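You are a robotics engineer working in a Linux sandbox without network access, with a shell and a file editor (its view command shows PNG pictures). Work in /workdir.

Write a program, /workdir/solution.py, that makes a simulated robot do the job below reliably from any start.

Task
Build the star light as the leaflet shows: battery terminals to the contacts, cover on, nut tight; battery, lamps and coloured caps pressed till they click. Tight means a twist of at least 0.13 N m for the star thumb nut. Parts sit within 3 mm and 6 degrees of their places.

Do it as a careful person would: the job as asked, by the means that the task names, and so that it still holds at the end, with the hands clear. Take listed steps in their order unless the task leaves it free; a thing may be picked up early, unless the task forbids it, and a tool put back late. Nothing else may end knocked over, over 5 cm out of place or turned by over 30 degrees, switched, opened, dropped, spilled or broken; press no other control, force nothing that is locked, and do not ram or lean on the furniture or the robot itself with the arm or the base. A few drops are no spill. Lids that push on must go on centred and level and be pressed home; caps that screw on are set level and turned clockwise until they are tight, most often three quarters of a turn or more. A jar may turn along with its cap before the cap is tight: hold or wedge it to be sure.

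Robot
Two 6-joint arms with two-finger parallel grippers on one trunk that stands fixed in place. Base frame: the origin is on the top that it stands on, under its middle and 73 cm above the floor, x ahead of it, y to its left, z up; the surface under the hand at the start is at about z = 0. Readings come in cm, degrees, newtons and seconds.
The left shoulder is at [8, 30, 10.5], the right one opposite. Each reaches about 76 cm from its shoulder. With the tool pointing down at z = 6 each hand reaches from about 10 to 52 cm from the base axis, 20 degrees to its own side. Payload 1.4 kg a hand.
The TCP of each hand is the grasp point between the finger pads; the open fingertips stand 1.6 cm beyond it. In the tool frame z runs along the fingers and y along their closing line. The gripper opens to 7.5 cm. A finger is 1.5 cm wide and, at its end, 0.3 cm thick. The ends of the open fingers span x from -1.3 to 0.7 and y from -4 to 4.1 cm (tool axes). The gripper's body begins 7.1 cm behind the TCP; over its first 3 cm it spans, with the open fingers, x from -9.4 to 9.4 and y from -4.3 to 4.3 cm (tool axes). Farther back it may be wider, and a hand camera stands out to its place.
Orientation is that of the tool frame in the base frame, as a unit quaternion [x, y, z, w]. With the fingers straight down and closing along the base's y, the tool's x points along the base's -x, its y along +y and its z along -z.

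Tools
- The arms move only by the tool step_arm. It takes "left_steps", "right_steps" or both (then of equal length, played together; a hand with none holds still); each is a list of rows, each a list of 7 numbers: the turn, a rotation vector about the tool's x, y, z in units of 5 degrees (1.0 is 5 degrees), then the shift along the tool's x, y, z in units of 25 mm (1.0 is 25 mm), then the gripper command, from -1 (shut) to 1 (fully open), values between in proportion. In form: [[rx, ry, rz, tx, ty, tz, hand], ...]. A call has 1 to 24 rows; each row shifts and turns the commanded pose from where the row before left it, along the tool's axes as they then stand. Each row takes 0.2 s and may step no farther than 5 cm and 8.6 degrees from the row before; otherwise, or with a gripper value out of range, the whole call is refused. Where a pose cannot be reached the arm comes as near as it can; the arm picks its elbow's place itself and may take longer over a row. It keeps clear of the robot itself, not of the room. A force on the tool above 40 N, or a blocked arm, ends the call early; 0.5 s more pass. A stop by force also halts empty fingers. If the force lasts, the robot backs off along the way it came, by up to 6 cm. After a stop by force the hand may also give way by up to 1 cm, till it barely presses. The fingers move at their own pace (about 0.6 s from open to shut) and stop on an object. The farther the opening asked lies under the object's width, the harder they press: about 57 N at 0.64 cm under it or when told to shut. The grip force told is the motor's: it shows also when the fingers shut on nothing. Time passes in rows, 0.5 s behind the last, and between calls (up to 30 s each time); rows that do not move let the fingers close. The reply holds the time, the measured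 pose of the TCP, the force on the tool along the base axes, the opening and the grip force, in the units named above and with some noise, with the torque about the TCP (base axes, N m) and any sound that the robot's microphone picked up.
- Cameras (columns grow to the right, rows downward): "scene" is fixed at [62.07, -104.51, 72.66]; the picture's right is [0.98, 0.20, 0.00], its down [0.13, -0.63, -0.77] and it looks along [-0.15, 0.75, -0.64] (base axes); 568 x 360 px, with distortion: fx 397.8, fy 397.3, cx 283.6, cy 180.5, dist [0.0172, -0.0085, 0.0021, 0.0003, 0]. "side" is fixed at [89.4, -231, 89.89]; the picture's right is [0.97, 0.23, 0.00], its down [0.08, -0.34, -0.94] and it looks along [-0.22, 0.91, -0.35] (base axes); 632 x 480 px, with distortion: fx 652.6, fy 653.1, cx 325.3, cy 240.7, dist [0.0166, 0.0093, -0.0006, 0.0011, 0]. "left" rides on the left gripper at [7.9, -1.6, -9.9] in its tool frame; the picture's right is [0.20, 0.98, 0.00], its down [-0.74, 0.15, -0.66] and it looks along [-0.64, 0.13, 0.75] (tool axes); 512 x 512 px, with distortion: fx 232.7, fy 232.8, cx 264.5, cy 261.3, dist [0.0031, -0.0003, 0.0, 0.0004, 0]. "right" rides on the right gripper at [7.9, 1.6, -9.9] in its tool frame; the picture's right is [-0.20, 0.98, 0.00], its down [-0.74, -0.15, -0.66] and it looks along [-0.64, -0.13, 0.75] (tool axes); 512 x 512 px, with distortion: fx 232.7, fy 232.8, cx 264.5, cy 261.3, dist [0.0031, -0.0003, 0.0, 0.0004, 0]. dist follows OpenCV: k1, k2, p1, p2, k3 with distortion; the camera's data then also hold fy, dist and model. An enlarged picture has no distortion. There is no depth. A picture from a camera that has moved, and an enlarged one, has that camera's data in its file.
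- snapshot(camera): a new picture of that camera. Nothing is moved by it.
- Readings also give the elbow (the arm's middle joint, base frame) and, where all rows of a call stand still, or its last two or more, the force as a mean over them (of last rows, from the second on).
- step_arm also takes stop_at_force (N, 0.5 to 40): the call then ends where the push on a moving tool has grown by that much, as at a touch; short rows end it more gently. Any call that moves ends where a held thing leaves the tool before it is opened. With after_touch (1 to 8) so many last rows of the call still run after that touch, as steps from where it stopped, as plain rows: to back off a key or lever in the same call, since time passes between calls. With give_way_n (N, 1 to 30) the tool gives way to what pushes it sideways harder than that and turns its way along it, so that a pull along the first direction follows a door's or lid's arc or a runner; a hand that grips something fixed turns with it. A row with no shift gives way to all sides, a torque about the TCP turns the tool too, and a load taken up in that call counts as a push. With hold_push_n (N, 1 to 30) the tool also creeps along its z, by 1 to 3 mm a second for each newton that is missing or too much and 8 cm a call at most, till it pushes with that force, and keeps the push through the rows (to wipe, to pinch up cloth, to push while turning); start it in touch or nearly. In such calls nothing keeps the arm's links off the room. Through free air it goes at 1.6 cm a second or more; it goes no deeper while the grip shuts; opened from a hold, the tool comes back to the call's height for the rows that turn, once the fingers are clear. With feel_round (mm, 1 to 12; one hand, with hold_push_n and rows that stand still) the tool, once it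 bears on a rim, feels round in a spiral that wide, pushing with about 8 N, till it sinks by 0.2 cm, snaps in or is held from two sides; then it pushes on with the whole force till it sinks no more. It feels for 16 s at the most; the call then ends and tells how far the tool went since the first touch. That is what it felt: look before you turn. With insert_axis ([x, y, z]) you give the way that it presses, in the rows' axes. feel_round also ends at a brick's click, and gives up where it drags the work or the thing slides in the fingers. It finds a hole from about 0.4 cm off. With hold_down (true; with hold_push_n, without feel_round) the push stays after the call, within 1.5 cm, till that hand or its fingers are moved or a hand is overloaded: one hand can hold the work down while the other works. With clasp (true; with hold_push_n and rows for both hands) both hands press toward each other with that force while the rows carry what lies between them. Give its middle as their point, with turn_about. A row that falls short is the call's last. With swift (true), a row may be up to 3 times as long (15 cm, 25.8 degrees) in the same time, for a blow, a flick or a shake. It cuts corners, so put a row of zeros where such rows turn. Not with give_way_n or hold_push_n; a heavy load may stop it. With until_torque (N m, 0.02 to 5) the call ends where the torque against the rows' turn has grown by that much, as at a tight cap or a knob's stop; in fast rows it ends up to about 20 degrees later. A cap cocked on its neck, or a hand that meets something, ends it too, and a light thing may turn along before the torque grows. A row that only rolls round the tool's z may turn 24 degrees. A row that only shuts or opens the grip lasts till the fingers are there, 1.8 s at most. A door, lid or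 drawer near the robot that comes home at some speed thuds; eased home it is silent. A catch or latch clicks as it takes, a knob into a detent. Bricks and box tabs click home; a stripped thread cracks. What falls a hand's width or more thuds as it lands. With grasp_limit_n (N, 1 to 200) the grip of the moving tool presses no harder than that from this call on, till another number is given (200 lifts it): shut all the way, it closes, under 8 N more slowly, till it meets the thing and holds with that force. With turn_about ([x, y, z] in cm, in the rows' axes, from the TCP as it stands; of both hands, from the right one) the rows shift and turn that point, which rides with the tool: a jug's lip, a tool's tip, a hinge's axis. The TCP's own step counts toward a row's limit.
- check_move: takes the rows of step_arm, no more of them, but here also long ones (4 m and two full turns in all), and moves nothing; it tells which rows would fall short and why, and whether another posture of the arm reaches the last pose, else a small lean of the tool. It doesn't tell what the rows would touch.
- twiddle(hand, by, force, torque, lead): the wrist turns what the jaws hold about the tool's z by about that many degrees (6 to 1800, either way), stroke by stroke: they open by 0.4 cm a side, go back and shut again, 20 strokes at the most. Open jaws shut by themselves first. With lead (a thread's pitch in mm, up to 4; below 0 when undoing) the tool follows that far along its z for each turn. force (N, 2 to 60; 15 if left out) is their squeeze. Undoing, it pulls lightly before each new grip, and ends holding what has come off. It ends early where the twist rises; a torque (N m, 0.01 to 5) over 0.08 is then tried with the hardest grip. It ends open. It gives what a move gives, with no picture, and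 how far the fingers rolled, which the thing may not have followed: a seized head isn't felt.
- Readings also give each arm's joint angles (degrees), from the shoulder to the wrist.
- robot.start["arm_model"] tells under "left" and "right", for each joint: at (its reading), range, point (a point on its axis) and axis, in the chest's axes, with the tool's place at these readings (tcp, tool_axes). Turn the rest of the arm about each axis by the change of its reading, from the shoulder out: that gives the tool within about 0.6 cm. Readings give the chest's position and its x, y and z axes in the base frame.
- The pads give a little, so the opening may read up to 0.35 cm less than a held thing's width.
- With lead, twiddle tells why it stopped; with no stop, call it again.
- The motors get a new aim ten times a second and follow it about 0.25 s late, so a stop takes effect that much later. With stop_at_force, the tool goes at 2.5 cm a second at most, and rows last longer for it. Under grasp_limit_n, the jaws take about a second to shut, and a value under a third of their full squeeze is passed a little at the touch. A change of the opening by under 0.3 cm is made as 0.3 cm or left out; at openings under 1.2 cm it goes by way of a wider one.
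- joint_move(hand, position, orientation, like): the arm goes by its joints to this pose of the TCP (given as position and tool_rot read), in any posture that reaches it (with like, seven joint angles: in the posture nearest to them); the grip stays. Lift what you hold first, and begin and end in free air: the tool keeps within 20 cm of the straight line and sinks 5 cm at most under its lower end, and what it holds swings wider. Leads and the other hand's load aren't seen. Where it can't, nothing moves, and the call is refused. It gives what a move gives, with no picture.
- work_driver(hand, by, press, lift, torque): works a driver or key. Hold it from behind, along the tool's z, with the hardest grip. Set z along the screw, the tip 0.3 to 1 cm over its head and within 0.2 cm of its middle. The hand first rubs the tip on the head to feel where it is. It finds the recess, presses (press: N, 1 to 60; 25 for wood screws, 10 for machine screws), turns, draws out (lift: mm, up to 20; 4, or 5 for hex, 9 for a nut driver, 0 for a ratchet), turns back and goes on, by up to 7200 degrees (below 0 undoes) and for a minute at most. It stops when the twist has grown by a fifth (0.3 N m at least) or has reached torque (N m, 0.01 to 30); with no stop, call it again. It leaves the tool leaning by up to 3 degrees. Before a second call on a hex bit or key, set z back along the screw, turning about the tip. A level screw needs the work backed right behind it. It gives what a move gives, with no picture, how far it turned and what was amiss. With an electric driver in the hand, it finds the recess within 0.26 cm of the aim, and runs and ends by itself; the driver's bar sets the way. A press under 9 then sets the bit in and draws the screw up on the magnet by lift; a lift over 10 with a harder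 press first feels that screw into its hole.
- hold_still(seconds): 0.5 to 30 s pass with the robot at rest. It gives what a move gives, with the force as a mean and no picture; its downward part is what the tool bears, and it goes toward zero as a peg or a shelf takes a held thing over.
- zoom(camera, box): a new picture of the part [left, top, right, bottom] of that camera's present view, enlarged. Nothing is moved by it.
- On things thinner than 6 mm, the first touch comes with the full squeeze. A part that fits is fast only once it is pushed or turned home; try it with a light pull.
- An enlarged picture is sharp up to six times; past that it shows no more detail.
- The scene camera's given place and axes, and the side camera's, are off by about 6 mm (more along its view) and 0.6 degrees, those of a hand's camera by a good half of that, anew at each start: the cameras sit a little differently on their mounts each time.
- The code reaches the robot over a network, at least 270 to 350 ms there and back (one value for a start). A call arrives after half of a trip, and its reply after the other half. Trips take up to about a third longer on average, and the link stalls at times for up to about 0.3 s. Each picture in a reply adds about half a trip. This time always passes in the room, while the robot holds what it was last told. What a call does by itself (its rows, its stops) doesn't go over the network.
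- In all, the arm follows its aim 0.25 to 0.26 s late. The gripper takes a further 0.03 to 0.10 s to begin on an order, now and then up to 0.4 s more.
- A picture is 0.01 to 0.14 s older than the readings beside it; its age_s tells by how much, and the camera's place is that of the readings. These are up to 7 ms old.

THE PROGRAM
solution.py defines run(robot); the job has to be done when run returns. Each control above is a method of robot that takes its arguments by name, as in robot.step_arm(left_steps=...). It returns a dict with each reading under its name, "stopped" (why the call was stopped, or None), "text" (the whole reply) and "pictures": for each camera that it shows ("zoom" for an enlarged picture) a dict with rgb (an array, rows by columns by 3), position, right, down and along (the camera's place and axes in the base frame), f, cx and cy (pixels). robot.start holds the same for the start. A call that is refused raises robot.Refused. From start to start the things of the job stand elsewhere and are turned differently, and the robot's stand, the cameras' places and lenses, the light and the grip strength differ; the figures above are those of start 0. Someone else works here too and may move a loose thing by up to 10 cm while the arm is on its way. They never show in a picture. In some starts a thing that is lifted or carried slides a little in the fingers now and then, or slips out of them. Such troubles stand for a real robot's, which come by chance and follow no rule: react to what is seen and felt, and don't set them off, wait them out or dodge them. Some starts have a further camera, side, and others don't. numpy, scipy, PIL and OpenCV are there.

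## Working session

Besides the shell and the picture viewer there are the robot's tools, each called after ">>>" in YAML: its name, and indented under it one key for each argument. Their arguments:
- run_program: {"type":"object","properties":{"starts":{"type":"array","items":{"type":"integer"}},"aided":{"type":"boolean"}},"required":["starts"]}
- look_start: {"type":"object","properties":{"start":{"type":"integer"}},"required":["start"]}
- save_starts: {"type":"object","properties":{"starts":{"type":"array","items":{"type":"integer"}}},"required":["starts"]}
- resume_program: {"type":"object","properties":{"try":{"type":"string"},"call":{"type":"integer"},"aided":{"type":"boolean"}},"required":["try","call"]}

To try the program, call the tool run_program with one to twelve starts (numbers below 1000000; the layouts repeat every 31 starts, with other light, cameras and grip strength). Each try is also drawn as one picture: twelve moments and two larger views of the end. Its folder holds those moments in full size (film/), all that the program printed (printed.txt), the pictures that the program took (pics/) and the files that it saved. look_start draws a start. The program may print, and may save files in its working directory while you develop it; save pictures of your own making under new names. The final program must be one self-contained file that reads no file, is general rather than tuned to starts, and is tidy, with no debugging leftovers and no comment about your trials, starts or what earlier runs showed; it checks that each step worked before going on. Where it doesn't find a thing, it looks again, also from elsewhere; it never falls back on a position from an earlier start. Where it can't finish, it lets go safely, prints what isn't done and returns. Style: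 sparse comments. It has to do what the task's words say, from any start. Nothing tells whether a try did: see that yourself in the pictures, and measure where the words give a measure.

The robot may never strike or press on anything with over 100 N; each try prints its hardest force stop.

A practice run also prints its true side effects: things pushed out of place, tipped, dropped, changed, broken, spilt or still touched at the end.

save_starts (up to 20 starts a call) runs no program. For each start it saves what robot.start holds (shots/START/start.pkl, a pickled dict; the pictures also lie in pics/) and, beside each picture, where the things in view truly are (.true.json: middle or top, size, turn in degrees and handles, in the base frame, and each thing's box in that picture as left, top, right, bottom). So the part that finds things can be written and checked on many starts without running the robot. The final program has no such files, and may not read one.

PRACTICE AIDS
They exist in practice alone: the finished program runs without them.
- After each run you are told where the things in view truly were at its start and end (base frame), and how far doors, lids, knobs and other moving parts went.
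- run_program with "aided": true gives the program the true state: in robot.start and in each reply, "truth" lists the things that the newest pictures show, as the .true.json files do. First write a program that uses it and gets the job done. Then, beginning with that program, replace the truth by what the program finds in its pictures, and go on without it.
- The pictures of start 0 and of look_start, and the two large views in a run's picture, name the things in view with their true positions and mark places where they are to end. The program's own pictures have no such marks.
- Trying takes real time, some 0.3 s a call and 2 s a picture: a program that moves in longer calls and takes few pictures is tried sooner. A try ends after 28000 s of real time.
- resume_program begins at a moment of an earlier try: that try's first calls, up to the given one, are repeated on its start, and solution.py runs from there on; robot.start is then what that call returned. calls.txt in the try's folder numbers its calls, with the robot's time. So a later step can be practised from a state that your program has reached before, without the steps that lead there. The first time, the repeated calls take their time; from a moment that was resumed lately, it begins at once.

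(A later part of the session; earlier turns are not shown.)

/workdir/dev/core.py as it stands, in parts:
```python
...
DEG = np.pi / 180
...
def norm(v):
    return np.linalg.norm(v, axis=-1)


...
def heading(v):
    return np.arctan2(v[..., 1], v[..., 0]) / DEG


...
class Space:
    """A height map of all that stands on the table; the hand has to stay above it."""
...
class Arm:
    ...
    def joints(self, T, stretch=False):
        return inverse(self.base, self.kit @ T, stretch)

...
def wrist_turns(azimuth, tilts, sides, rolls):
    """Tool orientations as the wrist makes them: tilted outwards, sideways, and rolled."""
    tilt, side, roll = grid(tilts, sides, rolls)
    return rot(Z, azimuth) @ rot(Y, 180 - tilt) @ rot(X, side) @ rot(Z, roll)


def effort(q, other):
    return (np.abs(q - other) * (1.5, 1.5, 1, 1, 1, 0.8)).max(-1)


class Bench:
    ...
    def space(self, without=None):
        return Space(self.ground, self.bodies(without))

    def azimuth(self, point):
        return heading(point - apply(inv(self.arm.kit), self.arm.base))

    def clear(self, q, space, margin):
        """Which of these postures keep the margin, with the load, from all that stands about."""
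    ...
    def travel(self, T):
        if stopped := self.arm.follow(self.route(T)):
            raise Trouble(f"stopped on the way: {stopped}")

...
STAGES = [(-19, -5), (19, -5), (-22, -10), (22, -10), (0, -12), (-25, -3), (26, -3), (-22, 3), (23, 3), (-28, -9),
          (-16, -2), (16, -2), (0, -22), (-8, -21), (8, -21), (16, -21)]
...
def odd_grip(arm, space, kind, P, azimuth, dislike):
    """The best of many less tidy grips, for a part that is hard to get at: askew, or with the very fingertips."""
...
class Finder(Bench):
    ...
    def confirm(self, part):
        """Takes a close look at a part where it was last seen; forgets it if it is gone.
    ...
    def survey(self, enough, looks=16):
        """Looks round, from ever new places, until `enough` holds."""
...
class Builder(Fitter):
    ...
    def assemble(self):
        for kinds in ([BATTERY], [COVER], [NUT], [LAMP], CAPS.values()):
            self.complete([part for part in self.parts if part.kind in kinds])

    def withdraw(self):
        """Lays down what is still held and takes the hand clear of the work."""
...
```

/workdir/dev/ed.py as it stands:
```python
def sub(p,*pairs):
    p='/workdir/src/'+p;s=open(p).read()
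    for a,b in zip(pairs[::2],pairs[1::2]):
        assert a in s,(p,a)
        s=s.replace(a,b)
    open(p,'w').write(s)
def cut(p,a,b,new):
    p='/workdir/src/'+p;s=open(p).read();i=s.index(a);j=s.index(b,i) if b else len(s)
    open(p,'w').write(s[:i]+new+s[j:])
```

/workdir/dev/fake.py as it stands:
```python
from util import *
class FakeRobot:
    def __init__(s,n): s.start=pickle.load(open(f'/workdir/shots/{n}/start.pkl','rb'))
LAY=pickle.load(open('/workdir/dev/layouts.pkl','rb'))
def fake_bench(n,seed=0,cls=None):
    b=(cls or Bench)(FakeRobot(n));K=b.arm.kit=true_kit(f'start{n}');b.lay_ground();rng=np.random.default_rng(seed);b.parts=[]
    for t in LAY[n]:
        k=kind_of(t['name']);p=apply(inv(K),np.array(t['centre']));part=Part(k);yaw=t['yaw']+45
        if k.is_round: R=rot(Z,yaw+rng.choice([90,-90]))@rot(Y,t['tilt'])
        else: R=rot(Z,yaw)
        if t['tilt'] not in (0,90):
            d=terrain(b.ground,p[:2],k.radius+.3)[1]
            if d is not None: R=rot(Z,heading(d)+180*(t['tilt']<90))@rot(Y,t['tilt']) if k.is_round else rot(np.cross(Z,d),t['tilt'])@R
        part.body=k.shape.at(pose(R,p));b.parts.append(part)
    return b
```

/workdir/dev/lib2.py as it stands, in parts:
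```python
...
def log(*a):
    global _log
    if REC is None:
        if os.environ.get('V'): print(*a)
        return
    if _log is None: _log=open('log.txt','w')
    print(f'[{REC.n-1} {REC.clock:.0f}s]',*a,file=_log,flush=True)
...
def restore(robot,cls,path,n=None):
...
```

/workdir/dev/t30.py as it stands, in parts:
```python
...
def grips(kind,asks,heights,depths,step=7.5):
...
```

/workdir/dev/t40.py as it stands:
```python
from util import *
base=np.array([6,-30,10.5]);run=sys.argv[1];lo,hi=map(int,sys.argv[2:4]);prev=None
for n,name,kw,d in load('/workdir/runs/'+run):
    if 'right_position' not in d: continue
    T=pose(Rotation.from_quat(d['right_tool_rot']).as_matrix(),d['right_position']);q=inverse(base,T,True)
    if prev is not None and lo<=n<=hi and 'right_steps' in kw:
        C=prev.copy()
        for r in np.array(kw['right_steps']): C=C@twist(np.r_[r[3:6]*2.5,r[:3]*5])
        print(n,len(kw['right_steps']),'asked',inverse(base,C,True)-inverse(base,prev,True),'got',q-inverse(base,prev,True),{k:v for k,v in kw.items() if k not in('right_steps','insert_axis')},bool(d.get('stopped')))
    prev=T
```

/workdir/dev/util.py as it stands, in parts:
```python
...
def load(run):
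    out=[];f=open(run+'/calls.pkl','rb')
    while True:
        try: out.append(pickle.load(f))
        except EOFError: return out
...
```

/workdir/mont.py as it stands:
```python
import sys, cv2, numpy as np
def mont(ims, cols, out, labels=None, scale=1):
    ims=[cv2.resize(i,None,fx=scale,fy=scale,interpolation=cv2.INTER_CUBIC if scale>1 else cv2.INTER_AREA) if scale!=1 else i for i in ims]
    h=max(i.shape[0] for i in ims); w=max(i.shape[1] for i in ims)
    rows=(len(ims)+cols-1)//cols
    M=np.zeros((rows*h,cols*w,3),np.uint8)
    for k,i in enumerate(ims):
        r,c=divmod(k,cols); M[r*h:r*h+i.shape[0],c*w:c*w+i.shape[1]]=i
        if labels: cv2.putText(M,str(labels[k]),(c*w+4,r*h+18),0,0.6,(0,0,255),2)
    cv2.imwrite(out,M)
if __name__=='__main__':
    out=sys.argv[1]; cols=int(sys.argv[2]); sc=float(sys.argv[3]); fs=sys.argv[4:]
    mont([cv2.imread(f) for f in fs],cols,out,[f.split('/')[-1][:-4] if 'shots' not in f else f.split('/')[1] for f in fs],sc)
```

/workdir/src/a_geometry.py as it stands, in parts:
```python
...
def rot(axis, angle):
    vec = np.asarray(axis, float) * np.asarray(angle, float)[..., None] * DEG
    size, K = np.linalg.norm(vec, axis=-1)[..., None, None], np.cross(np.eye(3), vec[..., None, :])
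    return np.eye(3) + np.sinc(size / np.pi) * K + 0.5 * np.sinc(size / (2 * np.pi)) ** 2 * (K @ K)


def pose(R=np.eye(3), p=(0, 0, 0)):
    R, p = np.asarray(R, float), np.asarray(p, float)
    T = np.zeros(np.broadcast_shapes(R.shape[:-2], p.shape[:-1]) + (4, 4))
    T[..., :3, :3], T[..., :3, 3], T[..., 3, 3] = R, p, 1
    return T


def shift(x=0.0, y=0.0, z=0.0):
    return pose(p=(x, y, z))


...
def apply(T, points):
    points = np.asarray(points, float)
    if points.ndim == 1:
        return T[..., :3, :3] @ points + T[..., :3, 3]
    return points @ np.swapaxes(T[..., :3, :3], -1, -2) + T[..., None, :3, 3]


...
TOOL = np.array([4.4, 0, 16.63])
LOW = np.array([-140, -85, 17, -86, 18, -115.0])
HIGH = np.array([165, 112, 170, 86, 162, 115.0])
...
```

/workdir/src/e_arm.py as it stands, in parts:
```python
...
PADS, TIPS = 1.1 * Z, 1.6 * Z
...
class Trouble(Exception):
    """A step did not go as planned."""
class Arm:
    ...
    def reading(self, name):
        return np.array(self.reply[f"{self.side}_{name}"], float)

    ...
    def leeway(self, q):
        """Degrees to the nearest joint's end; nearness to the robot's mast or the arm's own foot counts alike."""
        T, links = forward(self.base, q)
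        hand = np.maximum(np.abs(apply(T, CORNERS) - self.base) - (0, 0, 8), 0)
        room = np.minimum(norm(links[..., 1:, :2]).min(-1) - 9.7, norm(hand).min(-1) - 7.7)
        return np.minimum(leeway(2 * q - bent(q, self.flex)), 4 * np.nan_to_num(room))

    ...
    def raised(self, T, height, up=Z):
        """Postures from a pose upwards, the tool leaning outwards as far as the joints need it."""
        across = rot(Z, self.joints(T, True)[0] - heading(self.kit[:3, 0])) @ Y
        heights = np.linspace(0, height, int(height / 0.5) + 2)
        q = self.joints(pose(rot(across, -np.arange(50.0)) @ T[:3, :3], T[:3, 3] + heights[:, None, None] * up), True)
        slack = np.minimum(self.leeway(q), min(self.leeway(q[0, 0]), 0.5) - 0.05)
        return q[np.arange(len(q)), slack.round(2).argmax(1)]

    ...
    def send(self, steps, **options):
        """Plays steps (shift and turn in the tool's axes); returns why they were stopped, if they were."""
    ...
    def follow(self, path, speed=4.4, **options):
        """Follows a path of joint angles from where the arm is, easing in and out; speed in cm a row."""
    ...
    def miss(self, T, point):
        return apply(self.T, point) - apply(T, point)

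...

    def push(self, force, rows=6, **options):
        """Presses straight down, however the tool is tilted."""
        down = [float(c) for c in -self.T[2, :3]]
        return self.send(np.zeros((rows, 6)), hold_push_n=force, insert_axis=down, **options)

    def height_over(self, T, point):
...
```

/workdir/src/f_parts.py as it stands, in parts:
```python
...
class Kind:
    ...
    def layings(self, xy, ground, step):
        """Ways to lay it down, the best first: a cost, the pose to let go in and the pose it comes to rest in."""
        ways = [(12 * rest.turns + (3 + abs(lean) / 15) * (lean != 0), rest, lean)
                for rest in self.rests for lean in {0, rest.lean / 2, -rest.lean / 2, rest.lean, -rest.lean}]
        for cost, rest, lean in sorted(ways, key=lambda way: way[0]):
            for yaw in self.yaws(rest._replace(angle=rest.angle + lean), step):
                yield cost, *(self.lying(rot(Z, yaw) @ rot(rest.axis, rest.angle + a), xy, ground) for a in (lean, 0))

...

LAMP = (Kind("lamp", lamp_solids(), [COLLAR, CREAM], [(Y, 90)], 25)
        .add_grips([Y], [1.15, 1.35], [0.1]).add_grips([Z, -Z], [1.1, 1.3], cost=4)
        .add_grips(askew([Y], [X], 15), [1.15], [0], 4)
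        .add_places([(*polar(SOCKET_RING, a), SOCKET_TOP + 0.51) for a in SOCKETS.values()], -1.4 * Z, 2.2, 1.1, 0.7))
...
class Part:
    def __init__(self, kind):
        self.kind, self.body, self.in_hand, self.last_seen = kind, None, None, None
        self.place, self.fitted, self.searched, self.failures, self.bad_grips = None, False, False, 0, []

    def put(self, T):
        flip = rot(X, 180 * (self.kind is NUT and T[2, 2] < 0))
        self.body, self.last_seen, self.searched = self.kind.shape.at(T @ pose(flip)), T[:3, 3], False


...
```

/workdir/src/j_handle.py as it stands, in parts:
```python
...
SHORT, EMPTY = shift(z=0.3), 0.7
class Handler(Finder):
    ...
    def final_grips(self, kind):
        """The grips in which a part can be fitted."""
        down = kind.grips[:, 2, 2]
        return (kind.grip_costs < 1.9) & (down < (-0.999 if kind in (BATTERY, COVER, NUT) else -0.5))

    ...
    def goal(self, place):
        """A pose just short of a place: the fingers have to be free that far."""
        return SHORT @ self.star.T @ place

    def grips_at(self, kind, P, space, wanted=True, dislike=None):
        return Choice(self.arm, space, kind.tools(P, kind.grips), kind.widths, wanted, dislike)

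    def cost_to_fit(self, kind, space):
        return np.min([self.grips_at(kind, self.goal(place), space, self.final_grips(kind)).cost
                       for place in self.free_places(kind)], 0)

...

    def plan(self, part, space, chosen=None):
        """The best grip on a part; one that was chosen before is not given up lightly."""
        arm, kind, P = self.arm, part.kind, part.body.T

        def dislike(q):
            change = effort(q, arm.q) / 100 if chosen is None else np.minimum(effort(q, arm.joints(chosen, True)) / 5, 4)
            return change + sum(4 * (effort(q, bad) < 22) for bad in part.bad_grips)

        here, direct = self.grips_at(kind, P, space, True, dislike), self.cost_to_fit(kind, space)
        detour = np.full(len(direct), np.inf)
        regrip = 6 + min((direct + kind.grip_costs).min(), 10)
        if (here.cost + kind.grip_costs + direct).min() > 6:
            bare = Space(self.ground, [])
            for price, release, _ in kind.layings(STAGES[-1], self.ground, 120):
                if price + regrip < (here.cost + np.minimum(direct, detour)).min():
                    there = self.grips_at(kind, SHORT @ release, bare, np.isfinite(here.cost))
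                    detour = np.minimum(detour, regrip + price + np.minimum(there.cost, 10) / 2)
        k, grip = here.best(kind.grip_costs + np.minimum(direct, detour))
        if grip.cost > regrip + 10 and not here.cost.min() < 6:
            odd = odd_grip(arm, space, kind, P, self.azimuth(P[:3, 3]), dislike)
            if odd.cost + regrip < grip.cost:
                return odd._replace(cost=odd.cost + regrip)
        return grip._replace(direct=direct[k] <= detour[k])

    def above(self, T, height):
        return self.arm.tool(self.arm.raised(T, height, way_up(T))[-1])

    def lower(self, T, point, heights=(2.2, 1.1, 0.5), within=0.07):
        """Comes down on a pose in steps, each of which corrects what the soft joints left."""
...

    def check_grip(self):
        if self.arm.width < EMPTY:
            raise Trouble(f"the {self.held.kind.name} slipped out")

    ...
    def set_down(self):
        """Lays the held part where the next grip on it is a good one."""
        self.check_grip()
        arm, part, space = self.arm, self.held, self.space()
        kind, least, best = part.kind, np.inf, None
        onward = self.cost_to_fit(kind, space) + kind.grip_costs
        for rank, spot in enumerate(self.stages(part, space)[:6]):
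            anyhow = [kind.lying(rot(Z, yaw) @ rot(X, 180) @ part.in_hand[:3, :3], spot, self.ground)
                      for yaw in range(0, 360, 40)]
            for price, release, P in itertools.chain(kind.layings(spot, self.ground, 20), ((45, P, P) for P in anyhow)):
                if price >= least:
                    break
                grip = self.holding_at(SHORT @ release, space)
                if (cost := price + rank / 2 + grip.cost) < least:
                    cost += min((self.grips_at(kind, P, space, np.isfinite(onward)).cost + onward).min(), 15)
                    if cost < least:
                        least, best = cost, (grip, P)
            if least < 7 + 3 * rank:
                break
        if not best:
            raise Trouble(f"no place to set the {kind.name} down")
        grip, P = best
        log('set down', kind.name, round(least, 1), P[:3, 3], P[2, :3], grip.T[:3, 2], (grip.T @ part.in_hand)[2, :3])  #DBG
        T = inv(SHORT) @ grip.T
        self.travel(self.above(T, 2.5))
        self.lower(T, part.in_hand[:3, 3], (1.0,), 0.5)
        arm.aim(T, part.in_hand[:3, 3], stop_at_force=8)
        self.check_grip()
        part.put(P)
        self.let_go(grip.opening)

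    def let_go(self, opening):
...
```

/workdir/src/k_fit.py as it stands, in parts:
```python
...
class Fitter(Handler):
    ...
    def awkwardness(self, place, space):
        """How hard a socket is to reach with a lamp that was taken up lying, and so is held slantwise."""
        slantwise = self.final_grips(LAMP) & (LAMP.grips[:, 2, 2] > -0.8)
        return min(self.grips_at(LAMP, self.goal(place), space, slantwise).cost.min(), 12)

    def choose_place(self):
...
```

```bash
cd /workdir && python3 - <<'E'
import sys;sys.path.insert(0,'dev')
from ed import *
cut('j_handle.py','    def plan(self, part','    def above(self','''    def onward(self, kind, P, space, direct):
        """What it costs to fit a part that has been laid down at the pose P."""
        return min((self.grips_at(kind, P, space, np.isfinite(direct)).cost + kind.grip_costs + direct).min(), 15)

    def plan(self, part, space, chosen=None):
        """The best grip on a part; one that was chosen before is not given up lightly."""
        arm, kind, P = self.arm, part.kind, part.body.T

        def dislike(q):
            change = effort(q, arm.q) / 100 if chosen is None else np.minimum(effort(q, arm.joints(chosen, True)) / 5, 4)
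            return change + sum(4 * (effort(q, bad) < 22) for bad in part.bad_grips)

        here, direct = self.grips_at(kind, P, space, True, dislike), self.cost_to_fit(kind, space)
        bare, detour, regrip = Space(self.ground, []), np.full(len(direct), np.inf), np.inf
        for price, release, laid in kind.layings(STAGES[-1], self.ground, 90):
            price += 6 + 3 * part.times_laid
            if price > (here.cost + kind.grip_costs + np.minimum(direct, detour)).min():
                break
            price += self.onward(kind, laid, bare, direct)
            there = self.grips_at(kind, SHORT @ release, bare, np.isfinite(here.cost))
            detour, regrip = np.minimum(detour, price + np.minimum(there.cost, 10) / 2), min(regrip, price)
        k, grip = here.best(kind.grip_costs + np.minimum(direct, detour))
        if grip.cost > regrip + 10 and not here.cost.min() < 6:
            odd = odd_grip(arm, space, kind, P, self.azimuth(P[:3, 3]), dislike)
            if odd.cost + regrip < grip.cost:
                return odd._replace(cost=odd.cost + regrip)
        return grip._replace(direct=direct[k] <= detour[k])

''')
sub('j_handle.py','''        kind, least, best = part.kind, np.inf, None
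        onward = self.cost_to_fit(kind, space) + kind.grip_costs
''','''        kind, direct, least, best = part.kind, self.cost_to_fit(part.kind, space), np.inf, None
''','''                if (cost := price + rank / 2 + grip.cost) < least:
                    cost += min((self.grips_at(kind, P, space, np.isfinite(onward)).cost + onward).min(), 15)
                    if cost < least:
                        least, best = cost, (grip, P)
''','''                cost = price + rank / 2 + grip.cost
                if cost < least and (cost := cost + self.onward(kind, P, space, direct)) < least:
                    least, best = cost, (grip, P)
''','''        part.put(P)
        self.let_go''','''        part.put(P)
        part.times_laid += 1
        self.let_go''')
sub('f_parts.py','''        self.place, self.fitted, self.searched, self.failures, self.bad_grips = None, False, False, 0, []
''','''        self.place, self.fitted, self.searched = None, False, False
        self.failures, self.times_laid, self.bad_grips = 0, 0, []
''','[(Y, 90)], 25)','[(Y, 90), (Y, 0, 0.5)], 25)')
sub('k_fit.py','''        slantwise = self.final_grips(LAMP) & (LAMP.grips[:, 2, 2] > -0.8)
        return min(self.grips_at(LAMP, self.goal(place), space, slantwise).cost.min(), 12)
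''','''        slantwise = self.final_grips(LAMP) & (np.abs(LAMP.grips[:, 2, 0] - 0.7) < 0.1)
        return np.minimum(self.grips_at(LAMP, self.goal(place), space, slantwise).cost[slantwise], 12).mean()
''')
E
python3 build.py; cd dev; python3 -c "
from fake import *
g=LAMP.grips;ang=(np.arctan2(g[:,0,2],g[:,2,2])/DEG)%360;b=fake_bench(1,cls=Builder);print(ang[b.final_grips(LAMP)&(abs(g[:,2,0]-.7)<.1)]);print([b.awkwardness(p,b.space()) for p in LAMP.places])"; cd ..; ./L 023_start14 "CHOOSE lamp" | grep -B14 -A3 "TROUBLE" | grep -v "lower\|  dip \|CHECKP" | head -120
```

```text
[225. 220. 230. 225. 220. 230.]
[np.float64(8.137248059355818), np.float64(11.072033996669623), np.float64(2.017692292113779), np.float64(1.2587493204431335), np.float64(1.5507043492819648)]
[388 740s] in hand lamp 0.42 0.33 [-0.12 0.02 0.02 -0.07 0.27 -0.03] at [-0.1 0.02 1.05] 1.4
[388 740s] or 0.52 0.43 [ 0.03 -0.04 0.09 7.49 11.68 -23.7 ]
[390 740s] sight 0.83 740 [ 0.11 0.43 -0.17 -0.02 -0.02 0.63]
[392 744s] dip [ 0.04 -0.05 0. ] 0.51
[393 746s] dip [0.06 0.05 0. ] 0.34
[394 747s] dip [-0.05 0.12 -0. ] 0.35
[395 749s] dip [-0.01 0.04 -0. ] 0.3
[396 750s] dipped [0.21 0.01 1.05] 1.13 [-3.8 -4. 3. ]
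[397 752s] sunk [0.46 0.13 0.99] 1.18 [-3.2 0.4 7.2]
[398 770s] felt [0.49 0.31 0.77] 1.15 [ 3.5 4.7 14. ]
[399 786s] STOP step_arm stopped in row 3 (right hand): it sank and bears again, or is held from two sides; the commanded pose is now the measured one
[399 786s] felt [-0.94 -0.52 1.44] 1.74 [-7.7 -0.9 11.4]
[399 786s] TROUBLE the lamp did not go in
[401 789s] bring lamp [ inf inf inf 6.3 inf 4.58] [ 0.72 0.26 -0.65]
[404 792s] in hand lamp 0.48 0.39 [ 0.13 -0.01 0. -0.13 0.04 -0.03] at [0. 0.01 1.12] 1.4
[404 792s] or 0.55 0.47 [ 0.24 -0.05 -0.05 2.85 7.22 26.73]
--
[595 1098s] cand pink cap [ 45.68 -17.57 2.37] pink cap 0.05 0
[596 1098s] confirm pink cap 0.71 0.68 [ 0.03 -0. -0.05 0.06 0.09 0.03] [ 40.82 -15.17 1.89] [-1. 0. -0.01]
[596 1098s] plan pink cap 4.2 open 5.43 width 3.83 True tool z [ 0.57 -0.44 -0.69] y [0.72 0.67 0.17] [-0.04 0.64 -0.39 -0.25 -0.51 -0.25]
[603 1112s] at grip [-0.28 -0.15 -0.09] [ 0.65 0.31 -0.42] [ 9.6 -2.6 -0.2]
[604 1115s] closed 3.74 3.83 17.3 [0.06 0.12 0.21]
[605 1116s] bring pink cap [0.82 3.82] [ 0.71 0. -0.71]
[606 1118s] STOP step_arm stopped in row 4 (right hand): the force on the tool passed its limit at 40 N (the readings are from after the stop); the commanded pose is now the measured one
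[606 1118s] TROUBLE stopped on the way: stopped in row 4 (right hand): the force on the tool passed its limit at 40 N (the readings are from after the stop); the commanded pose is now the measured one
[608 1122s] STOP step_arm stopped in row 4 (right hand): the force on the tool passed its limit at 40 N (the readings are from after the stop); the commanded pose is now the measured one
[608 1122s] bring pink cap [0.82 3.82] [ 0.71 0. -0.71]
[612 1131s] in hand pink cap 0.67 0.52 [-0.18 -0. -0.02 0.19 1.06 0.02] at [-0.11 -0. 1.21] 3.74
--
[722 1309s] in hand blue cap 0.39 0.27 [-0.37 0.05 0.01 -0.38 -0.22 -0.09] at [-0.55 0.05 0.66] 3.69
[722 1309s] or 0.76 0.75 [-0.67 0. -1.55 1.11 24.08 1.99]
[722 1309s] bring blue cap [3.65 6.65] [ 0.33 -0.12 -0.94]
[726 1319s] in hand blue cap 0.67 0.59 [ 0.01 -0.01 -0.02 0.11 -0.63 0.02] at [ 0.09 -0.01 -0.67] 3.69
[728 1319s] sight 0.75 597 [ 0.29 0.53 -0.21 0.03 0.15 0.61]
[731 1326s] dip [ 1.32 -0.43 0. ] 1.16
[732 1328s] STOP step_arm stopped in row 5 (right hand): the force on the tool changed by as much as was asked; the commanded pose now lies on the row's line, as far along as the tool got
[732 1328s] dipped [ 1.49 -0.29 2.66] 2.7 [ 1. -1.4 1.4]
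[733 1330s] sunk [ 1.75 -0.37 2.22] 2.35 [ 0.1 -2.1 5. ]
[734 1349s] felt [ 2.07 -0.44 0.82] 0.99 [ 1.7 -0.7 6.1]
[735 1366s] felt [ 2.32 -0.53 0.6 ] 0.99 [-0.6 6. 14.4]
[735 1366s] TROUBLE the blue cap did not go in
[737 1369s] bring blue cap [3.24 6.23] [ 0.34 -0.12 -0.93]
[740 1372s] in hand blue cap 0.35 0.21 [ 0.58 0.04 0. -0.22 -0.21 0. ] at [ 0.57 0.03 -0.33] 3.69
[740 1372s] or 0.63 0.51 [ -0.42 -0.03 -0.02 1.06 -52.28 2.3 ]
--
[802 1502s] press 10 [-4.99 -6.76 8.45] [-1.8 0.5 10.9] 0.0
[803 1504s] SOUND heard snap
[803 1504s] press 17 [-5.13 -6.77 8.36] [-2.4 1.1 15.9] 0.0
[804 1506s] pressed [ 0.06 -0.02 -0.05]
[808 1508s] sight 0.88 760 [ 0.11 0.38 -0.06 0.03 0.03 -0.66]
[808 1508s] sits blue cap 0.72 0.57 [ 0.01 -0.02 0.1 -0.69 -0.64 -0.63]
[808 1508s] CHOOSE green cap [24.53]
[811 1515s] confirm green cap 0.4 0.37 [ 0.29 0.04 -0.05 -0.58 -0.09 0.02] [43.3 8.5 1.61] [-1. 0. 0.]
[811 1515s] plan green cap 24.0 open 5.53 width 3.93 False tool z [ 0.62 0.6 -0.5 ] y [-0.31 0.77 0.55] [-0.06 -0.02 0.04 0.02 -0.02 0.02]
[812 1521s] STOP step_arm stopped in row 3 (right hand): the force on the tool passed its limit at 40 N (the readings are from after the stop); the commanded pose is now the measured one
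[812 1521s] at grip [ 0.07 -0.89 0.38] [0.12 1.46 0.16] [ 7.1 -3.1 -0.6]
[813 1525s] closed 0.0 3.93 0.1 [ 0.17 -0.79 0.56]
[813 1525s] TROUBLE the green cap was not gripped
[815 1528s] STOP step_arm stopped in row 4 (right hand): the force on the tool passed its limit at 40 N (the readings are from after the stop); the commanded pose is now the measured one
[817 1531s] survey [-11.71 58. 32.34 60.1 87.19 101.25] ['green cap']
[818 1531s] cand green cap [44.04 8.88 2.37] green cap 0.65 1
[818 1531s] CHOOSE green cap [27.94]
[821 1537s] confirm green cap 0.47 0.31 [ 0.47 0.16 0. -0.14 -0.19 -0.01] [44.07 8.5 1.42] [-1. 0. 0.01]
[821 1537s] plan green cap 27.7 open 6.41 width 4.81 False tool z [ 0.84 0.24 -0.48] y [0.08 0.82 0.56] [-0.14 -0.12 0.02 0.1 -0.08 0.07]
[828 1550s] at grip [-0.07 -0.17 -0.15] [ 0.87 0.27 -0.85] [ 5.2 -1.4 4.7]
[829 1554s] closed 0.0 4.81 45.2 [ 0.14 -0.05 0.08]
[829 1554s] TROUBLE the green cap was not gripped
[833 1561s] survey [-11.71 58. 32.34 60.1 87.19 101.25] ['green cap']
[834 1561s] cand green cap [46.13 9.02 2.37] green cap 0.68 1
[834 1561s] CHOOSE green cap [inf]
[834 1561s] TROUBLE no grip on the green cap
[838 1569s] survey [-11.71 58. 32.34 60.1 87.19 101.25] ['green cap']
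[839 1569s] cand green cap [46.24 9.09 2.37] green cap 0.69 1
[839 1569s] CHOOSE green cap [inf]
[839 1569s] TROUBLE no grip on the green cap
[843 1577s] survey [-11.71 58. 32.34 60.1 87.19 101.25] ['green cap']
[844 1577s] cand green cap [46.06 9.25 2.37] green cap 0.65 1
[844 1577s] CHOOSE green cap [inf]
[844 1577s] TROUBLE no grip on the green cap
[847 1584s] survey [-11.71 58. 32.34 60.1 87.19 101.25] ['green cap']
[848 1584s] cand green cap [46.25 9.28 2.37] green cap 0.7 1
[848 1584s] CHOOSE green cap [inf]
[848 1584s] TROUBLE no grip on the green cap
[852 1592s] survey [-11.71 58. 32.34 60.1 87.19 101.25] ['green cap']
[853 1592s] cand green cap [45.98 9.23 2.37] green cap 0.64 1
[853 1592s] CHOOSE green cap [inf]
[853 1592s] TROUBLE no grip on the green cap
[856 1599s] survey [-11.71 58. 32.34 60.1 87.19 101.25] ['green cap']
[857 1599s] cand green cap [46.16 9.15 2.37] green cap 0.69 1
[857 1599s] CHOOSE green cap [inf]
[857 1599s] TROUBLE no grip on the green cap
[861 1607s] survey [-11.71 58. 32.34 60.1 87.19 101.25] ['green cap']
[862 1607s] cand green cap [45.94 9.17 2.37] green cap 0.64 1
[862 1607s] CHOOSE green cap [39.57]
[865 1613s] confirm green cap 0.46 0.37 [ 0.32 0.21 0.01 1.72 -0.14 -0.02] [45.98 8.66 1.57] [-1. -0. 0.01]
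[865 1613s] plan green cap 38.8 open 5.77 width 4.77 False tool z [ 0.81 0.37 -0.45] y [-0.01 0.78 0.63] [-0.16 -0.16 0.02 0.11 -0.11 0.08]
[872 1626s] STOP step_arm stopped in row 1 (right hand): the force on the tool changed by as much as was asked; the commanded pose now lies on the row's line, as far along as the tool got
[872 1626s] at grip [0.53 0.05 0.08] [-1.03 -1.63 0.29] [-31.7 7.1 -6.2]
[873 1631s] closed 0.0 4.77 10.0 [0.56 0.05 0.05]
[873 1631s] TROUBLE the green cap was not gripped
[877 1637s] survey [-11.71 58. 32.34 60.1 87.19 101.25] ['green cap']
[878 1637s] cand green cap [46.87 10.14 2.37] green cap 0.69 1
[878 1637s] CHOOSE green cap [inf]
[878 1637s] TROUBLE no grip on the green cap
[881 1644s] survey [-11.71 58. 32.34 60.1 87.19 101.25] ['green cap']
[882 1644s] cand green cap [47.04 9.89 2.37] green cap 0.65 1
[882 1644s] CHOOSE green cap [inf]
[882 1644s] TROUBLE no grip on the green cap
[885 1651s] survey [-11.71 58. 32.34 60.1 87.19 101.25] ['green cap']
[886 1651s] cand green cap [47.3 9.94 2.37] green cap 0.71 1
[886 1651s] CHOOSE green cap [inf]
[886 1651s] TROUBLE no grip on the green cap
[890 1659s] survey [-11.71 58. 32.34 60.1 87.19 101.25] ['green cap']
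[891 1659s] cand green cap [46.84 10.08 2.37] green cap 0.64 1
[891 1659s] CHOOSE green cap [inf]
[891 1659s] TROUBLE no grip on the green cap
[894 1666s] survey [-11.71 58. 32.34 60.1 87.19 101.25] ['green cap']
[895 1666s] cand green cap [46.95 10.03 2.37] green cap 0.63 1
[895 1666s] CHOOSE green cap [inf]
[895 1666s] TROUBLE no grip on the green cap
```

```bash
cd /workdir && cat > dev/t42.py <<'E'
from fake import *
for n in sorted(LAY):
    for t in LAY[n]:
        c=np.array(t['centre']);d=c[:2]-(6,-30);r=norm(d)
        if r>67: print(n,t['name'],c,'r',r.round(1),'axis off radial',round(abs((t['yaw']+90-heading(d)+90)%180-90)),'tilt',t['tilt'])
E
cd dev; python3 t42.py; python3 t40.py 023_start14 603 608;python3 t40.py 023_start14 812 815; cd ..; python3 - <<'E'
import sys;sys.path.insert(0,'dev')
from util import *
for n,name,kw,d in load('runs/023_start14'):
    if n in(602,603,604,605,606,607,608,609,811,812,813,814,815,828,872) and 'right_position' in d: print(n,d['right_joint angles'],d['right_position'],d['right_ft_force'])
E
python3 mont.py m.png 3 1 runs/023_start14/d0811_confirm.jpg runs/023_start14/d0722_hand.jpg runs/023_start14/d0726_hand.jpg runs/023_start14/d0728_sight.jpg runs/023_start14/d0740_hand.jpg runs/023_start14/d0388_hand.jpg;  ./L 023_start14 "plan blue cap" | head -22
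```

```text
2 green lamp cap [ 73.9 -33.6   2.8] r 68.0 axis off radial 41 tilt 90
4 pink lamp cap [ 73.  -27.7   2.8] r 67.0 axis off radial 53 tilt 90
8 blue lamp cap [ 73.4 -30.6   2.8] r 67.4 axis off radial 83 tilt 90
11 red lamp cap [ 73.9 -40.2   2.3] r 68.7 axis off radial 90 tilt 143
13 red lamp cap [ 74.  -46.7   1.9] r 70.0 axis off radial 41 tilt 90
14 green lamp cap [ 78.9 -42.9   1.9] r 74.0 axis off radial 12 tilt 90
16 red lamp cap [ 70.4 -48.5   1.9] r 67.0 axis off radial 70 tilt 90
19 blue lamp cap [ 74.4 -36.9   2.3] r 68.7 axis off radial 81 tilt 143
20 green lamp cap [ 75.  -45.9   1.9] r 70.8 axis off radial 29 tilt 90
21 yellow lamp cap [ 78.8 -42.    1.9] r 73.8 axis off radial 12 tilt 90
23 blue lamp cap [ 75.3 -29.1   2.8] r 69.3 axis off radial 68 tilt 90
24 yellow lamp cap [ 73.  -27.2   2.8] r 67.1 axis off radial 63 tilt 90
24 blue lamp cap [ 74.5 -44.9   1.9] r 70.1 axis off radial 45 tilt 90
25 red lamp cap [ 74.  -30.1   2.8] r 68.0 axis off radial 44 tilt 90
26 green lamp cap [ 75.1 -30.7   2.8] r 69.1 axis off radial 41 tilt 90
26 pink lamp cap [ 74.2 -43.6   1.9] r 69.5 axis off radial 48 tilt 90
29 pink lamp cap [ 76.4 -43.4   1.9] r 71.7 axis off radial 11 tilt 90
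30 pink lamp cap [ 74.  -32.8   2.8] r 68.1 axis off radial 58 tilt 90
603 1 asked [ 0.04 -0.69  1.89 -2.95 -0.66  0.35] got [ 0.02 -0.46  1.32 -1.68 -0.71  0.51] {'stop_at_force': 12} False
604 1 asked [0. 0. 0. 0. 0. 0.] got [ 0.03 -0.76  1.2  -1.86 -0.23 -0.16] {'grasp_limit_n': 20} False
605 4 asked [-0.26 -0.3  -8.43  8.55 -0.11 -0.31] got [-0.16 -1.5  -6.39  6.51 -0.   -0.04] {} False
606 24 asked [  59.47  -29.02   45.13   13.12    2.91 -110.61] got [ 0.64  1.11 -4.38  5.37 -0.18 -1.31] {} True
607 4 asked [0. 0. 0. 0. 0. 0.] got [ 0.19  0.73  1.49  0.88 -0.02 -0.27] {} False
608 4 asked [-0.19 -3.55 -2.67  3.08 -0.08 -0.2 ] got [-0.08  0.31 -0.58  3.23  0.07 -0.41] {} True
812 3 asked [ 1.56  5.58 -7.16  1.38  1.33  0.84] got [ 1.59  5.94 -5.04 -0.19  0.2   1.63] {'stop_at_force': 15} True
813 1 asked [0. 0. 0. 0. 0. 0.] got [ 0.03 -0.37  0.8  -1.08  0.    0.1 ] {'grasp_limit_n': 20} False
814 4 asked [0. 0. 0. 0. 0. 0.] got [-0.04  0.16 -0.29  0.09 -0.19 -0.04] {} False
815 4 asked [-2.46 -1.33 -5.19  5.86 -2.11 -1.31] got [-0.96  0.1  -0.71  3.28 -0.53 -0.1 ] {} True
602 [-19.9, 65.3, 0.0, 31.6, 56.2, 130.4, 68.2] [59.69, -57.59, 3.55] [9.8, -2.6, -0.2]
603 [-19.9, 64.8, 0.0, 33.2, 54.3, 129.8, 68.6] [60.08, -57.5, 3.42] [9.6, -2.6, -0.2]
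604 [-19.8, 64.4, 0.0, 33.4, 53.1, 129.5, 68.6] [60.48, -57.55, 3.75] [0.8, -0.8, -0.1]
605 [-20.0, 63.1, 0.0, 26.7, 59.8, 129.5, 68.6] [60.03, -57.57, 8.03] [-6.2, 2.8, -1.8]
606 [-19.4, 63.9, 0.0, 23.1, 64.6, 129.4, 67.2] [59.41, -56.62, 8.56] [4.0, -1.6, 1.6]
607 [-19.2, 64.4, 0.0, 24.9, 65.3, 129.4, 66.8] [58.79, -56.2, 6.84] [4.8, -1.9, -0.1]
608 [-19.3, 65.4, 0.0, 22.9, 69.4, 129.4, 66.6] [57.69, -55.93, 6.43] [-7.8, 3.2, -3.3]
609 [39.9, 33.2, 0.0, 75.0, 71.6, 132.9, -40.6] [44.0, -15.71, 12.97] [4.0, 4.5, 0.3]
812 [-16.2, 75.2, 0.0, 24.5, 18.4, 76.1, 33.3] [76.15, -43.72, 4.95] [7.1, -3.1, -0.6]
813 [-16.2, 75.1, 0.0, 24.8, 17.5, 75.9, 33.4] [76.28, -43.72, 5.14] [-6.8, 2.5, 1.2]
814 [-16.2, 75.1, 0.0, 24.8, 17.6, 75.9, 33.4] [76.29, -43.72, 5.14] [-6.2, 2.2, 0.2]
815 [-17.1, 75.1, 0.0, 24.3, 20.6, 75.2, 33.2] [75.4, -44.55, 4.54] [4.3, -1.8, -1.1]
828 [-8.6, 73.1, 0.0, 30.3, 14.2, 107.9, 51.1] [77.63, -42.67, 4.58] [5.2, -1.4, 4.7]
872 [-12.0, 78.0, 0.0, 24.6, 8.7, 97.8, 50.3] [79.29, -44.45, 5.01] [-31.7, 7.1, -6.2]
[698 1262s] plan blue cap 16.6 open 4.28 width 3.83 True tool z [ 0.73 0.15 -0.66] y [0.29 0.82 0.5 ] [-1.13 1.71 0.53 -4.15 -2.44 39.03]
[701 1269s] confirm green cap 0.0 0.08 [0. 0. 0. 0. 0. 0.] [44.1 8.79 1.87] [-1. 0. 0.01]
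[702 1269s] confirm blue cap 0.15 0.37 [ 0.03 1.28 -0.48 -9.15 -0.27 0.05] [26.85 12.57 2.82] [-1. 0. 0.]
[703 1269s] cand battery [19.75 12.59 2.28] blue cap 0.05 0
[704 1269s] cand green cap [44.15 17.93 2.37] green cap 0.19 1
[705 1269s] cand green cap [35.09 16.96 2.37] green cap 0.18 1
[706 1269s] cand lamp [24.82 17.37 1.67] lamp 0.07 0
[707 1269s] cand lamp [32.65 7.97 1.67] lamp 0.2 0
[708 1269s] cand lamp [23.74 12.48 1.67] lamp 0.0 0
[709 1269s] confirm blue cap 0.38 0.38 [ 0.05 0.09 0.08 0.27 -0.04 -0.01] [26.74 12.49 2.77] [-1. 0. 0.]
[709 1269s] plan blue cap 5.8 open 5.43 width 3.83 True tool z [ 0.74 0.1 -0.67] y [0.18 0.92 0.34] [ -0.71 -1.19 -0.26 2.37 -1.04 -12.21]
[710 1291s] lower 2.2 [ 0.08 -0.15 2.89] [-2.14 0.02 2.93] [-9.2 -1.3 -0.2]
[711 1293s] lower 1.1 [ 0.02 -0.4 0.97] [ 0.12 0.09 -0.11] [-10. -1.7 -0.1]
[712 1294s] lower 0.5 [-0.26 -0.46 0.47] [ 0.67 0.28 -0.71] [-0.8 -0.8 2.3]
[713 1295s] lower+ [0.11 0.07 0.59] [ 0.1 -0.07 -0.26]
[714 1296s] lower+ [-0.31 -0.4 -0.4 ] [ 1.13 0.55 -1.25]
[715 1297s] lower+ [-0.08 -0.24 0.3 ] [ 0.42 -0.02 -0.55]
[717 1300s] at grip [-0.02 -0.03 -0.38] [ 0.28 -0.19 -0.36] [8.7 1.2 0.4]
[718 1302s] closed 3.69 3.83 16.8 [ 0.08 -0.1 -0.39]
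[719 1303s] CHECKPOINT ['pink cap']
[719 1303s] bring blue cap [0.71 3.71] [-0.36 0.6 -0.71]
[722 1309s] in hand blue cap 0.39 0.27 [-0.37 0.05 0.01 -0.38 -0.22 -0.09] at [-0.55 0.05 0.66] 3.69
```

View /workdir/m.png

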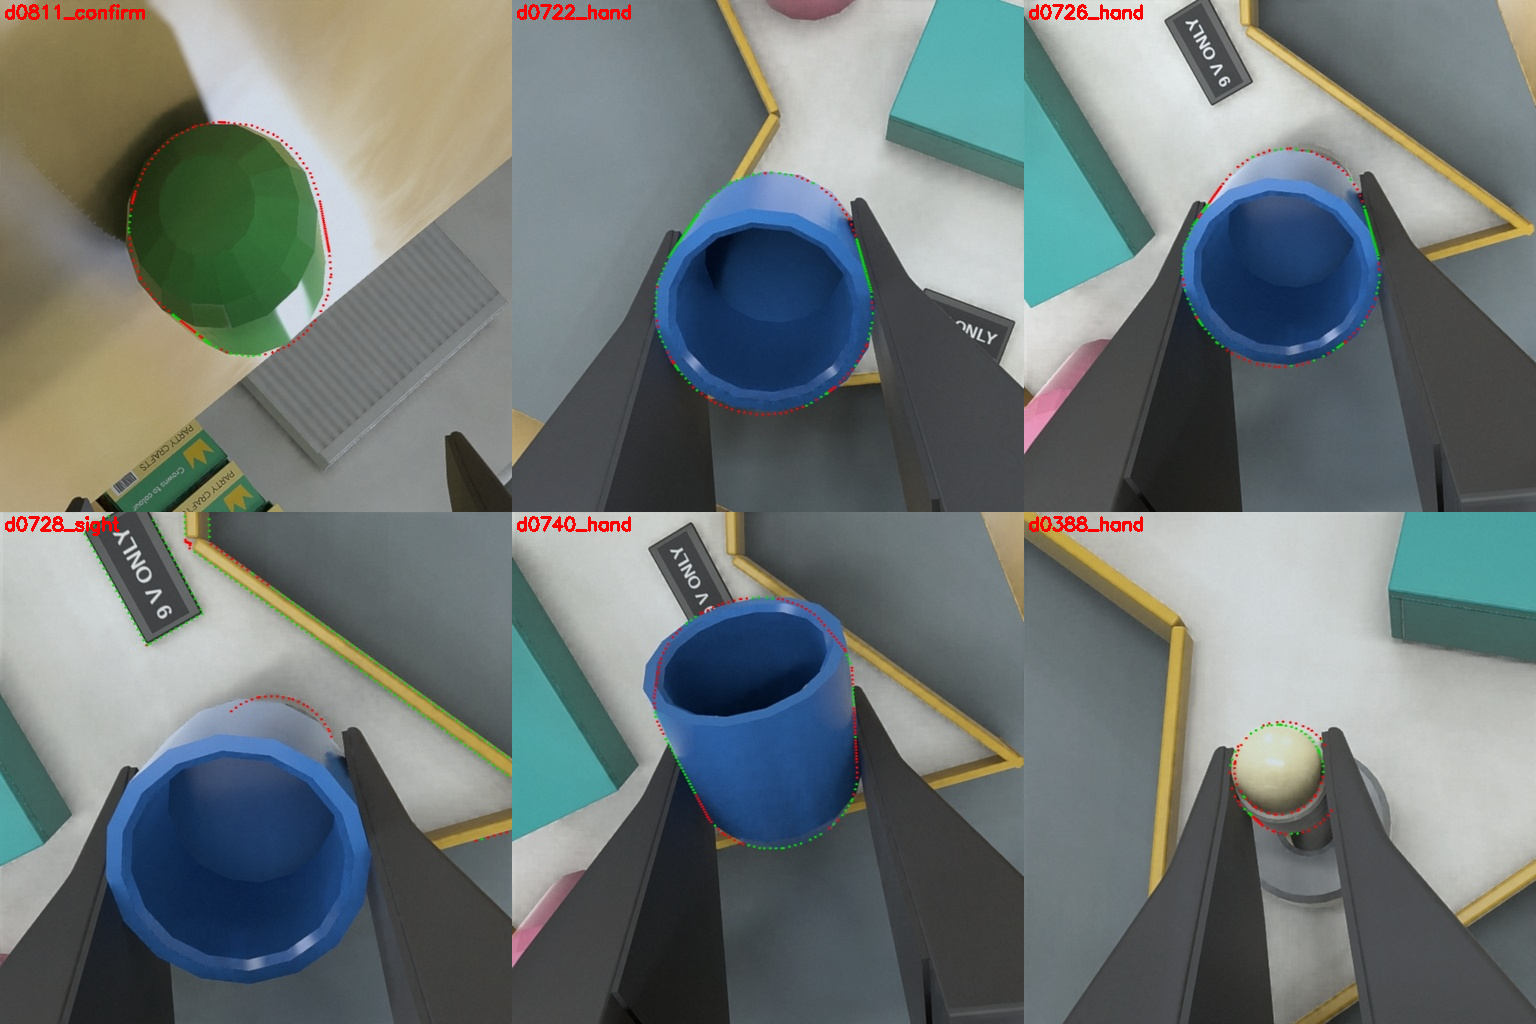

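```bash
cd /workdir && python3 - <<'E'
import sys;sys.path.insert(0,'dev')
from ed import *
sub('a_geometry.py','-85, 17,','-85, 31,')
sub('j_handle.py','''    def check_grip(self):''','''    def draw_nearer(self, part):
        """Lays the side of a finger on a part that lies too far off, and pulls it towards the arm."""
        arm, arm.opening = self.arm, 0
        azimuth = self.azimuth(part.body.p)
        outwards = rot(Z, azimuth) @ X
        R = wrist_turns(azimuth, (70, 73, 67, 76, 64), (0, -12, 12), (90, -90))

        def touch():
            top = apply(part.body.T, part.body.points)[:, 2].max()
            return pose(R, (*part.body.p[:2], top + 0.3) + 0.8 * outwards - R @ TIPS)

        q = arm.joints(touch())
        if not (free := self.clear(q, self.space(part), 0.6) & (arm.leeway(q) > 0)).any():
            raise Trouble(f"the {part.kind.name} is out of reach")
        self.travel(self.above(touch()[free.argmax()], 4))
        if self.confirm(part):
            T = shift(z=self.sag) @ touch()[free.argmax()]
            self.lower(T, TIPS, (2, 1.0), 0.25)
            arm.push(3)
            log('  touch', arm.miss(T, TIPS), arm.reading('ft_force'), arm.q)  #DBG
            arm.push(3, 10, -4.5 * outwards)
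            log('  drawn', arm.miss(T, TIPS), arm.reading('ft_force'), arm.q)  #DBG
            part.put(shift(*-3.5 * outwards) @ part.body.T)
            part.body = None
            arm.follow(arm.raised(arm.T, 5), 2)

    def check_grip(self):''')
sub('e_arm.py','''    def push(self, force, rows=6, **options):
        """Presses straight down, however the tool is tilted."""
        down = [float(c) for c in -self.T[2, :3]]
        return self.send(np.zeros((rows, 6)), hold_push_n=force, insert_axis=down, **options)
''','''    def push(self, force, rows=6, slide=(0, 0, 0), **options):
        """Presses straight down, however the tool is tilted."""
        step, down = np.r_[slide @ self.T[:3, :3] / rows, 0, 0, 0], [float(c) for c in -self.T[2, :3]]
        return self.send([step] * rows, hold_push_n=force, insert_axis=down, **options)
''')
E
python3 build.py; cat > solution.py <<'E'
import sys; sys.path.insert(0,'/workdir/dev')
from exp import *
def run(robot):
    b=restore(robot,Builder,'/workdir/runs/023_start14/cp808.pkl');a=b.arm
    p=[p for p in b.parts if not p.fitted][0]
    for i in range(2):
        log('at',apply(a.kit,p.body.p),p.body.T[:3,2]);b.draw_nearer(p)
        b.survey(lambda: p.body, 5)
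        log('cost',b.plan(p,b.space(p)).cost)
    log('at',apply(a.kit,p.body.p),p.body.T[:3,2])
    b.assemble();b.withdraw()
E
./L 023_start14 "survey" | grep "blue cap" | head -20 | cut -c1-200; ls runs/023_start14/*found*
```

```text
[17 37s] survey [ 5.56 0.5 117.89 71.73 47.55 42.83] ['battery', 'cover', 'nut', 'lamp', 'lamp', 'lamp', 'lamp', 'lamp', 'red cap', 'green cap', 'yellow cap', 'blue cap', 'pink cap']
[26 62s] survey [-15.87 27.81 61.38 61.23 89.64 45.44] ['lamp', 'red cap', 'green cap', 'yellow cap', 'blue cap', 'pink cap']
[29 62s] cand blue cap [25.58 12.4 2.37] blue cap 0.8 1
[693 1257s] CHOOSE blue cap [21.38 7.47]
[697 1262s] confirm blue cap 0.07 0.51 [ -0.04 1.71 1.97 -152.85 0.06 -0.25] [26.95 13.94 2.84] [-1. -0. -0.]
[698 1262s] confirm blue cap 0.54 0.55 [-0.05 0.03 0.07 -0.23 0.02 -0. ] [26.85 13.94 2.9 ] [-1. -0. -0.]
[698 1262s] plan blue cap 16.6 open 4.28 width 3.83 True tool z [ 0.73 0.15 -0.66] y [0.29 0.82 0.5 ] [-1.13 1.71 0.53 -4.15 -2.44 39.03]
[702 1269s] confirm blue cap 0.15 0.37 [ 0.03 1.28 -0.48 -9.15 -0.27 0.05] [26.85 12.57 2.82] [-1. 0. 0.]
[703 1269s] cand battery [19.75 12.59 2.28] blue cap 0.05 0
[709 1269s] confirm blue cap 0.38 0.38 [ 0.05 0.09 0.08 0.27 -0.04 -0.01] [26.74 12.49 2.77] [-1. 0. 0.]
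[709 1269s] plan blue cap 5.8 open 5.43 width 3.83 True tool z [ 0.74 0.1 -0.67] y [0.18 0.92 0.34] [ -0.71 -1.19 -0.26 2.37 -1.04 -12.21]
[719 1303s] bring blue cap [0.71 3.71] [-0.36 0.6 -0.71]
[722 1309s] in hand blue cap 0.39 0.27 [-0.37 0.05 0.01 -0.38 -0.22 -0.09] at [-0.55 0.05 0.66] 3.69
[722 1309s] bring blue cap [3.65 6.65] [ 0.33 -0.12 -0.94]
[726 1319s] in hand blue cap 0.67 0.59 [ 0.01 -0.01 -0.02 0.11 -0.63 0.02] at [ 0.09 -0.01 -0.67] 3.69
[735 1366s] TROUBLE the blue cap did not go in
[737 1369s] bring blue cap [3.24 6.23] [ 0.34 -0.12 -0.93]
[740 1372s] in hand blue cap 0.35 0.21 [ 0.58 0.04 0. -0.22 -0.21 0. ] at [ 0.57 0.03 -0.33] 3.69
[740 1372s] bring blue cap [inf inf] [ 0.92 -0.27 -0.29]
[740 1372s] set down blue cap 1.9 [19. -5. 2.81] [-1. 0. 0.] [ 0.19 0.22 -0.96] [-0.94 0.34 0. ]
runs/023_start14/d0018_found.jpg
runs/023_start14/d0018_found.pkl
runs/023_start14/d0019_found.jpg
runs/023_start14/d0019_found.pkl
runs/023_start14/d0020_found.jpg
runs/023_start14/d0020_found.pkl
runs/023_start14/d0021_found.jpg
runs/023_start14/d0021_found.pkl
runs/023_start14/d0022_found.jpg
runs/023_start14/d0022_found.pkl
runs/023_start14/d0023_found.jpg
runs/023_start14/d0023_found.pkl
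runs/023_start14/d0024_found.jpg
runs/023_start14/d0024_found.pkl
runs/023_start14/d0027_found.jpg
runs/023_start14/d0027_found.pkl
runs/023_start14/d0028_found.jpg
runs/023_start14/d0028_found.pkl
runs/023_start14/d0029_found.jpg
runs/023_start14/d0029_found.pkl
runs/023_start14/d0030_found.jpg
runs/023_start14/d0030_found.pkl
runs/023_start14/d0031_found.jpg
runs/023_start14/d0031_found.pkl
runs/023_start14/d0037_found.jpg
runs/023_start14/d0037_found.pkl
runs/023_start14/d0748_found.jpg
runs/023_start14/d0748_found.pkl
runs/023_start14/d0818_found.jpg
runs/023_start14/d0818_found.pkl
runs/023_start14/d0834_found.jpg
runs/023_start14/d0834_found.pkl
runs/023_start14/d0839_found.jpg
runs/023_start14/d0839_found.pkl
runs/023_start14/d0844_found.jpg
runs/023_start14/d0844_found.pkl
runs/023_start14/d0848_found.jpg
runs/023_start14/d0848_found.pkl
runs/023_start14/d0853_found.jpg
runs/023_start14/d0853_found.pkl
runs/023_start14/d0857_found.jpg
runs/023_start14/d0857_found.pkl
runs/023_start14/d0862_found.jpg
runs/023_start14/d0862_found.pkl
runs/023_start14/d0878_found.jpg
runs/023_start14/d0878_found.pkl
runs/023_start14/d0882_found.jpg
runs/023_start14/d0882_found.pkl
runs/023_start14/d0886_found.jpg
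runs/023_start14/d0886_found.pkl
runs/023_start14/d0891_found.jpg
runs/023_start14/d0891_found.pkl
runs/023_start14/d0895_found.jpg
runs/023_start14/d0895_found.pkl
```

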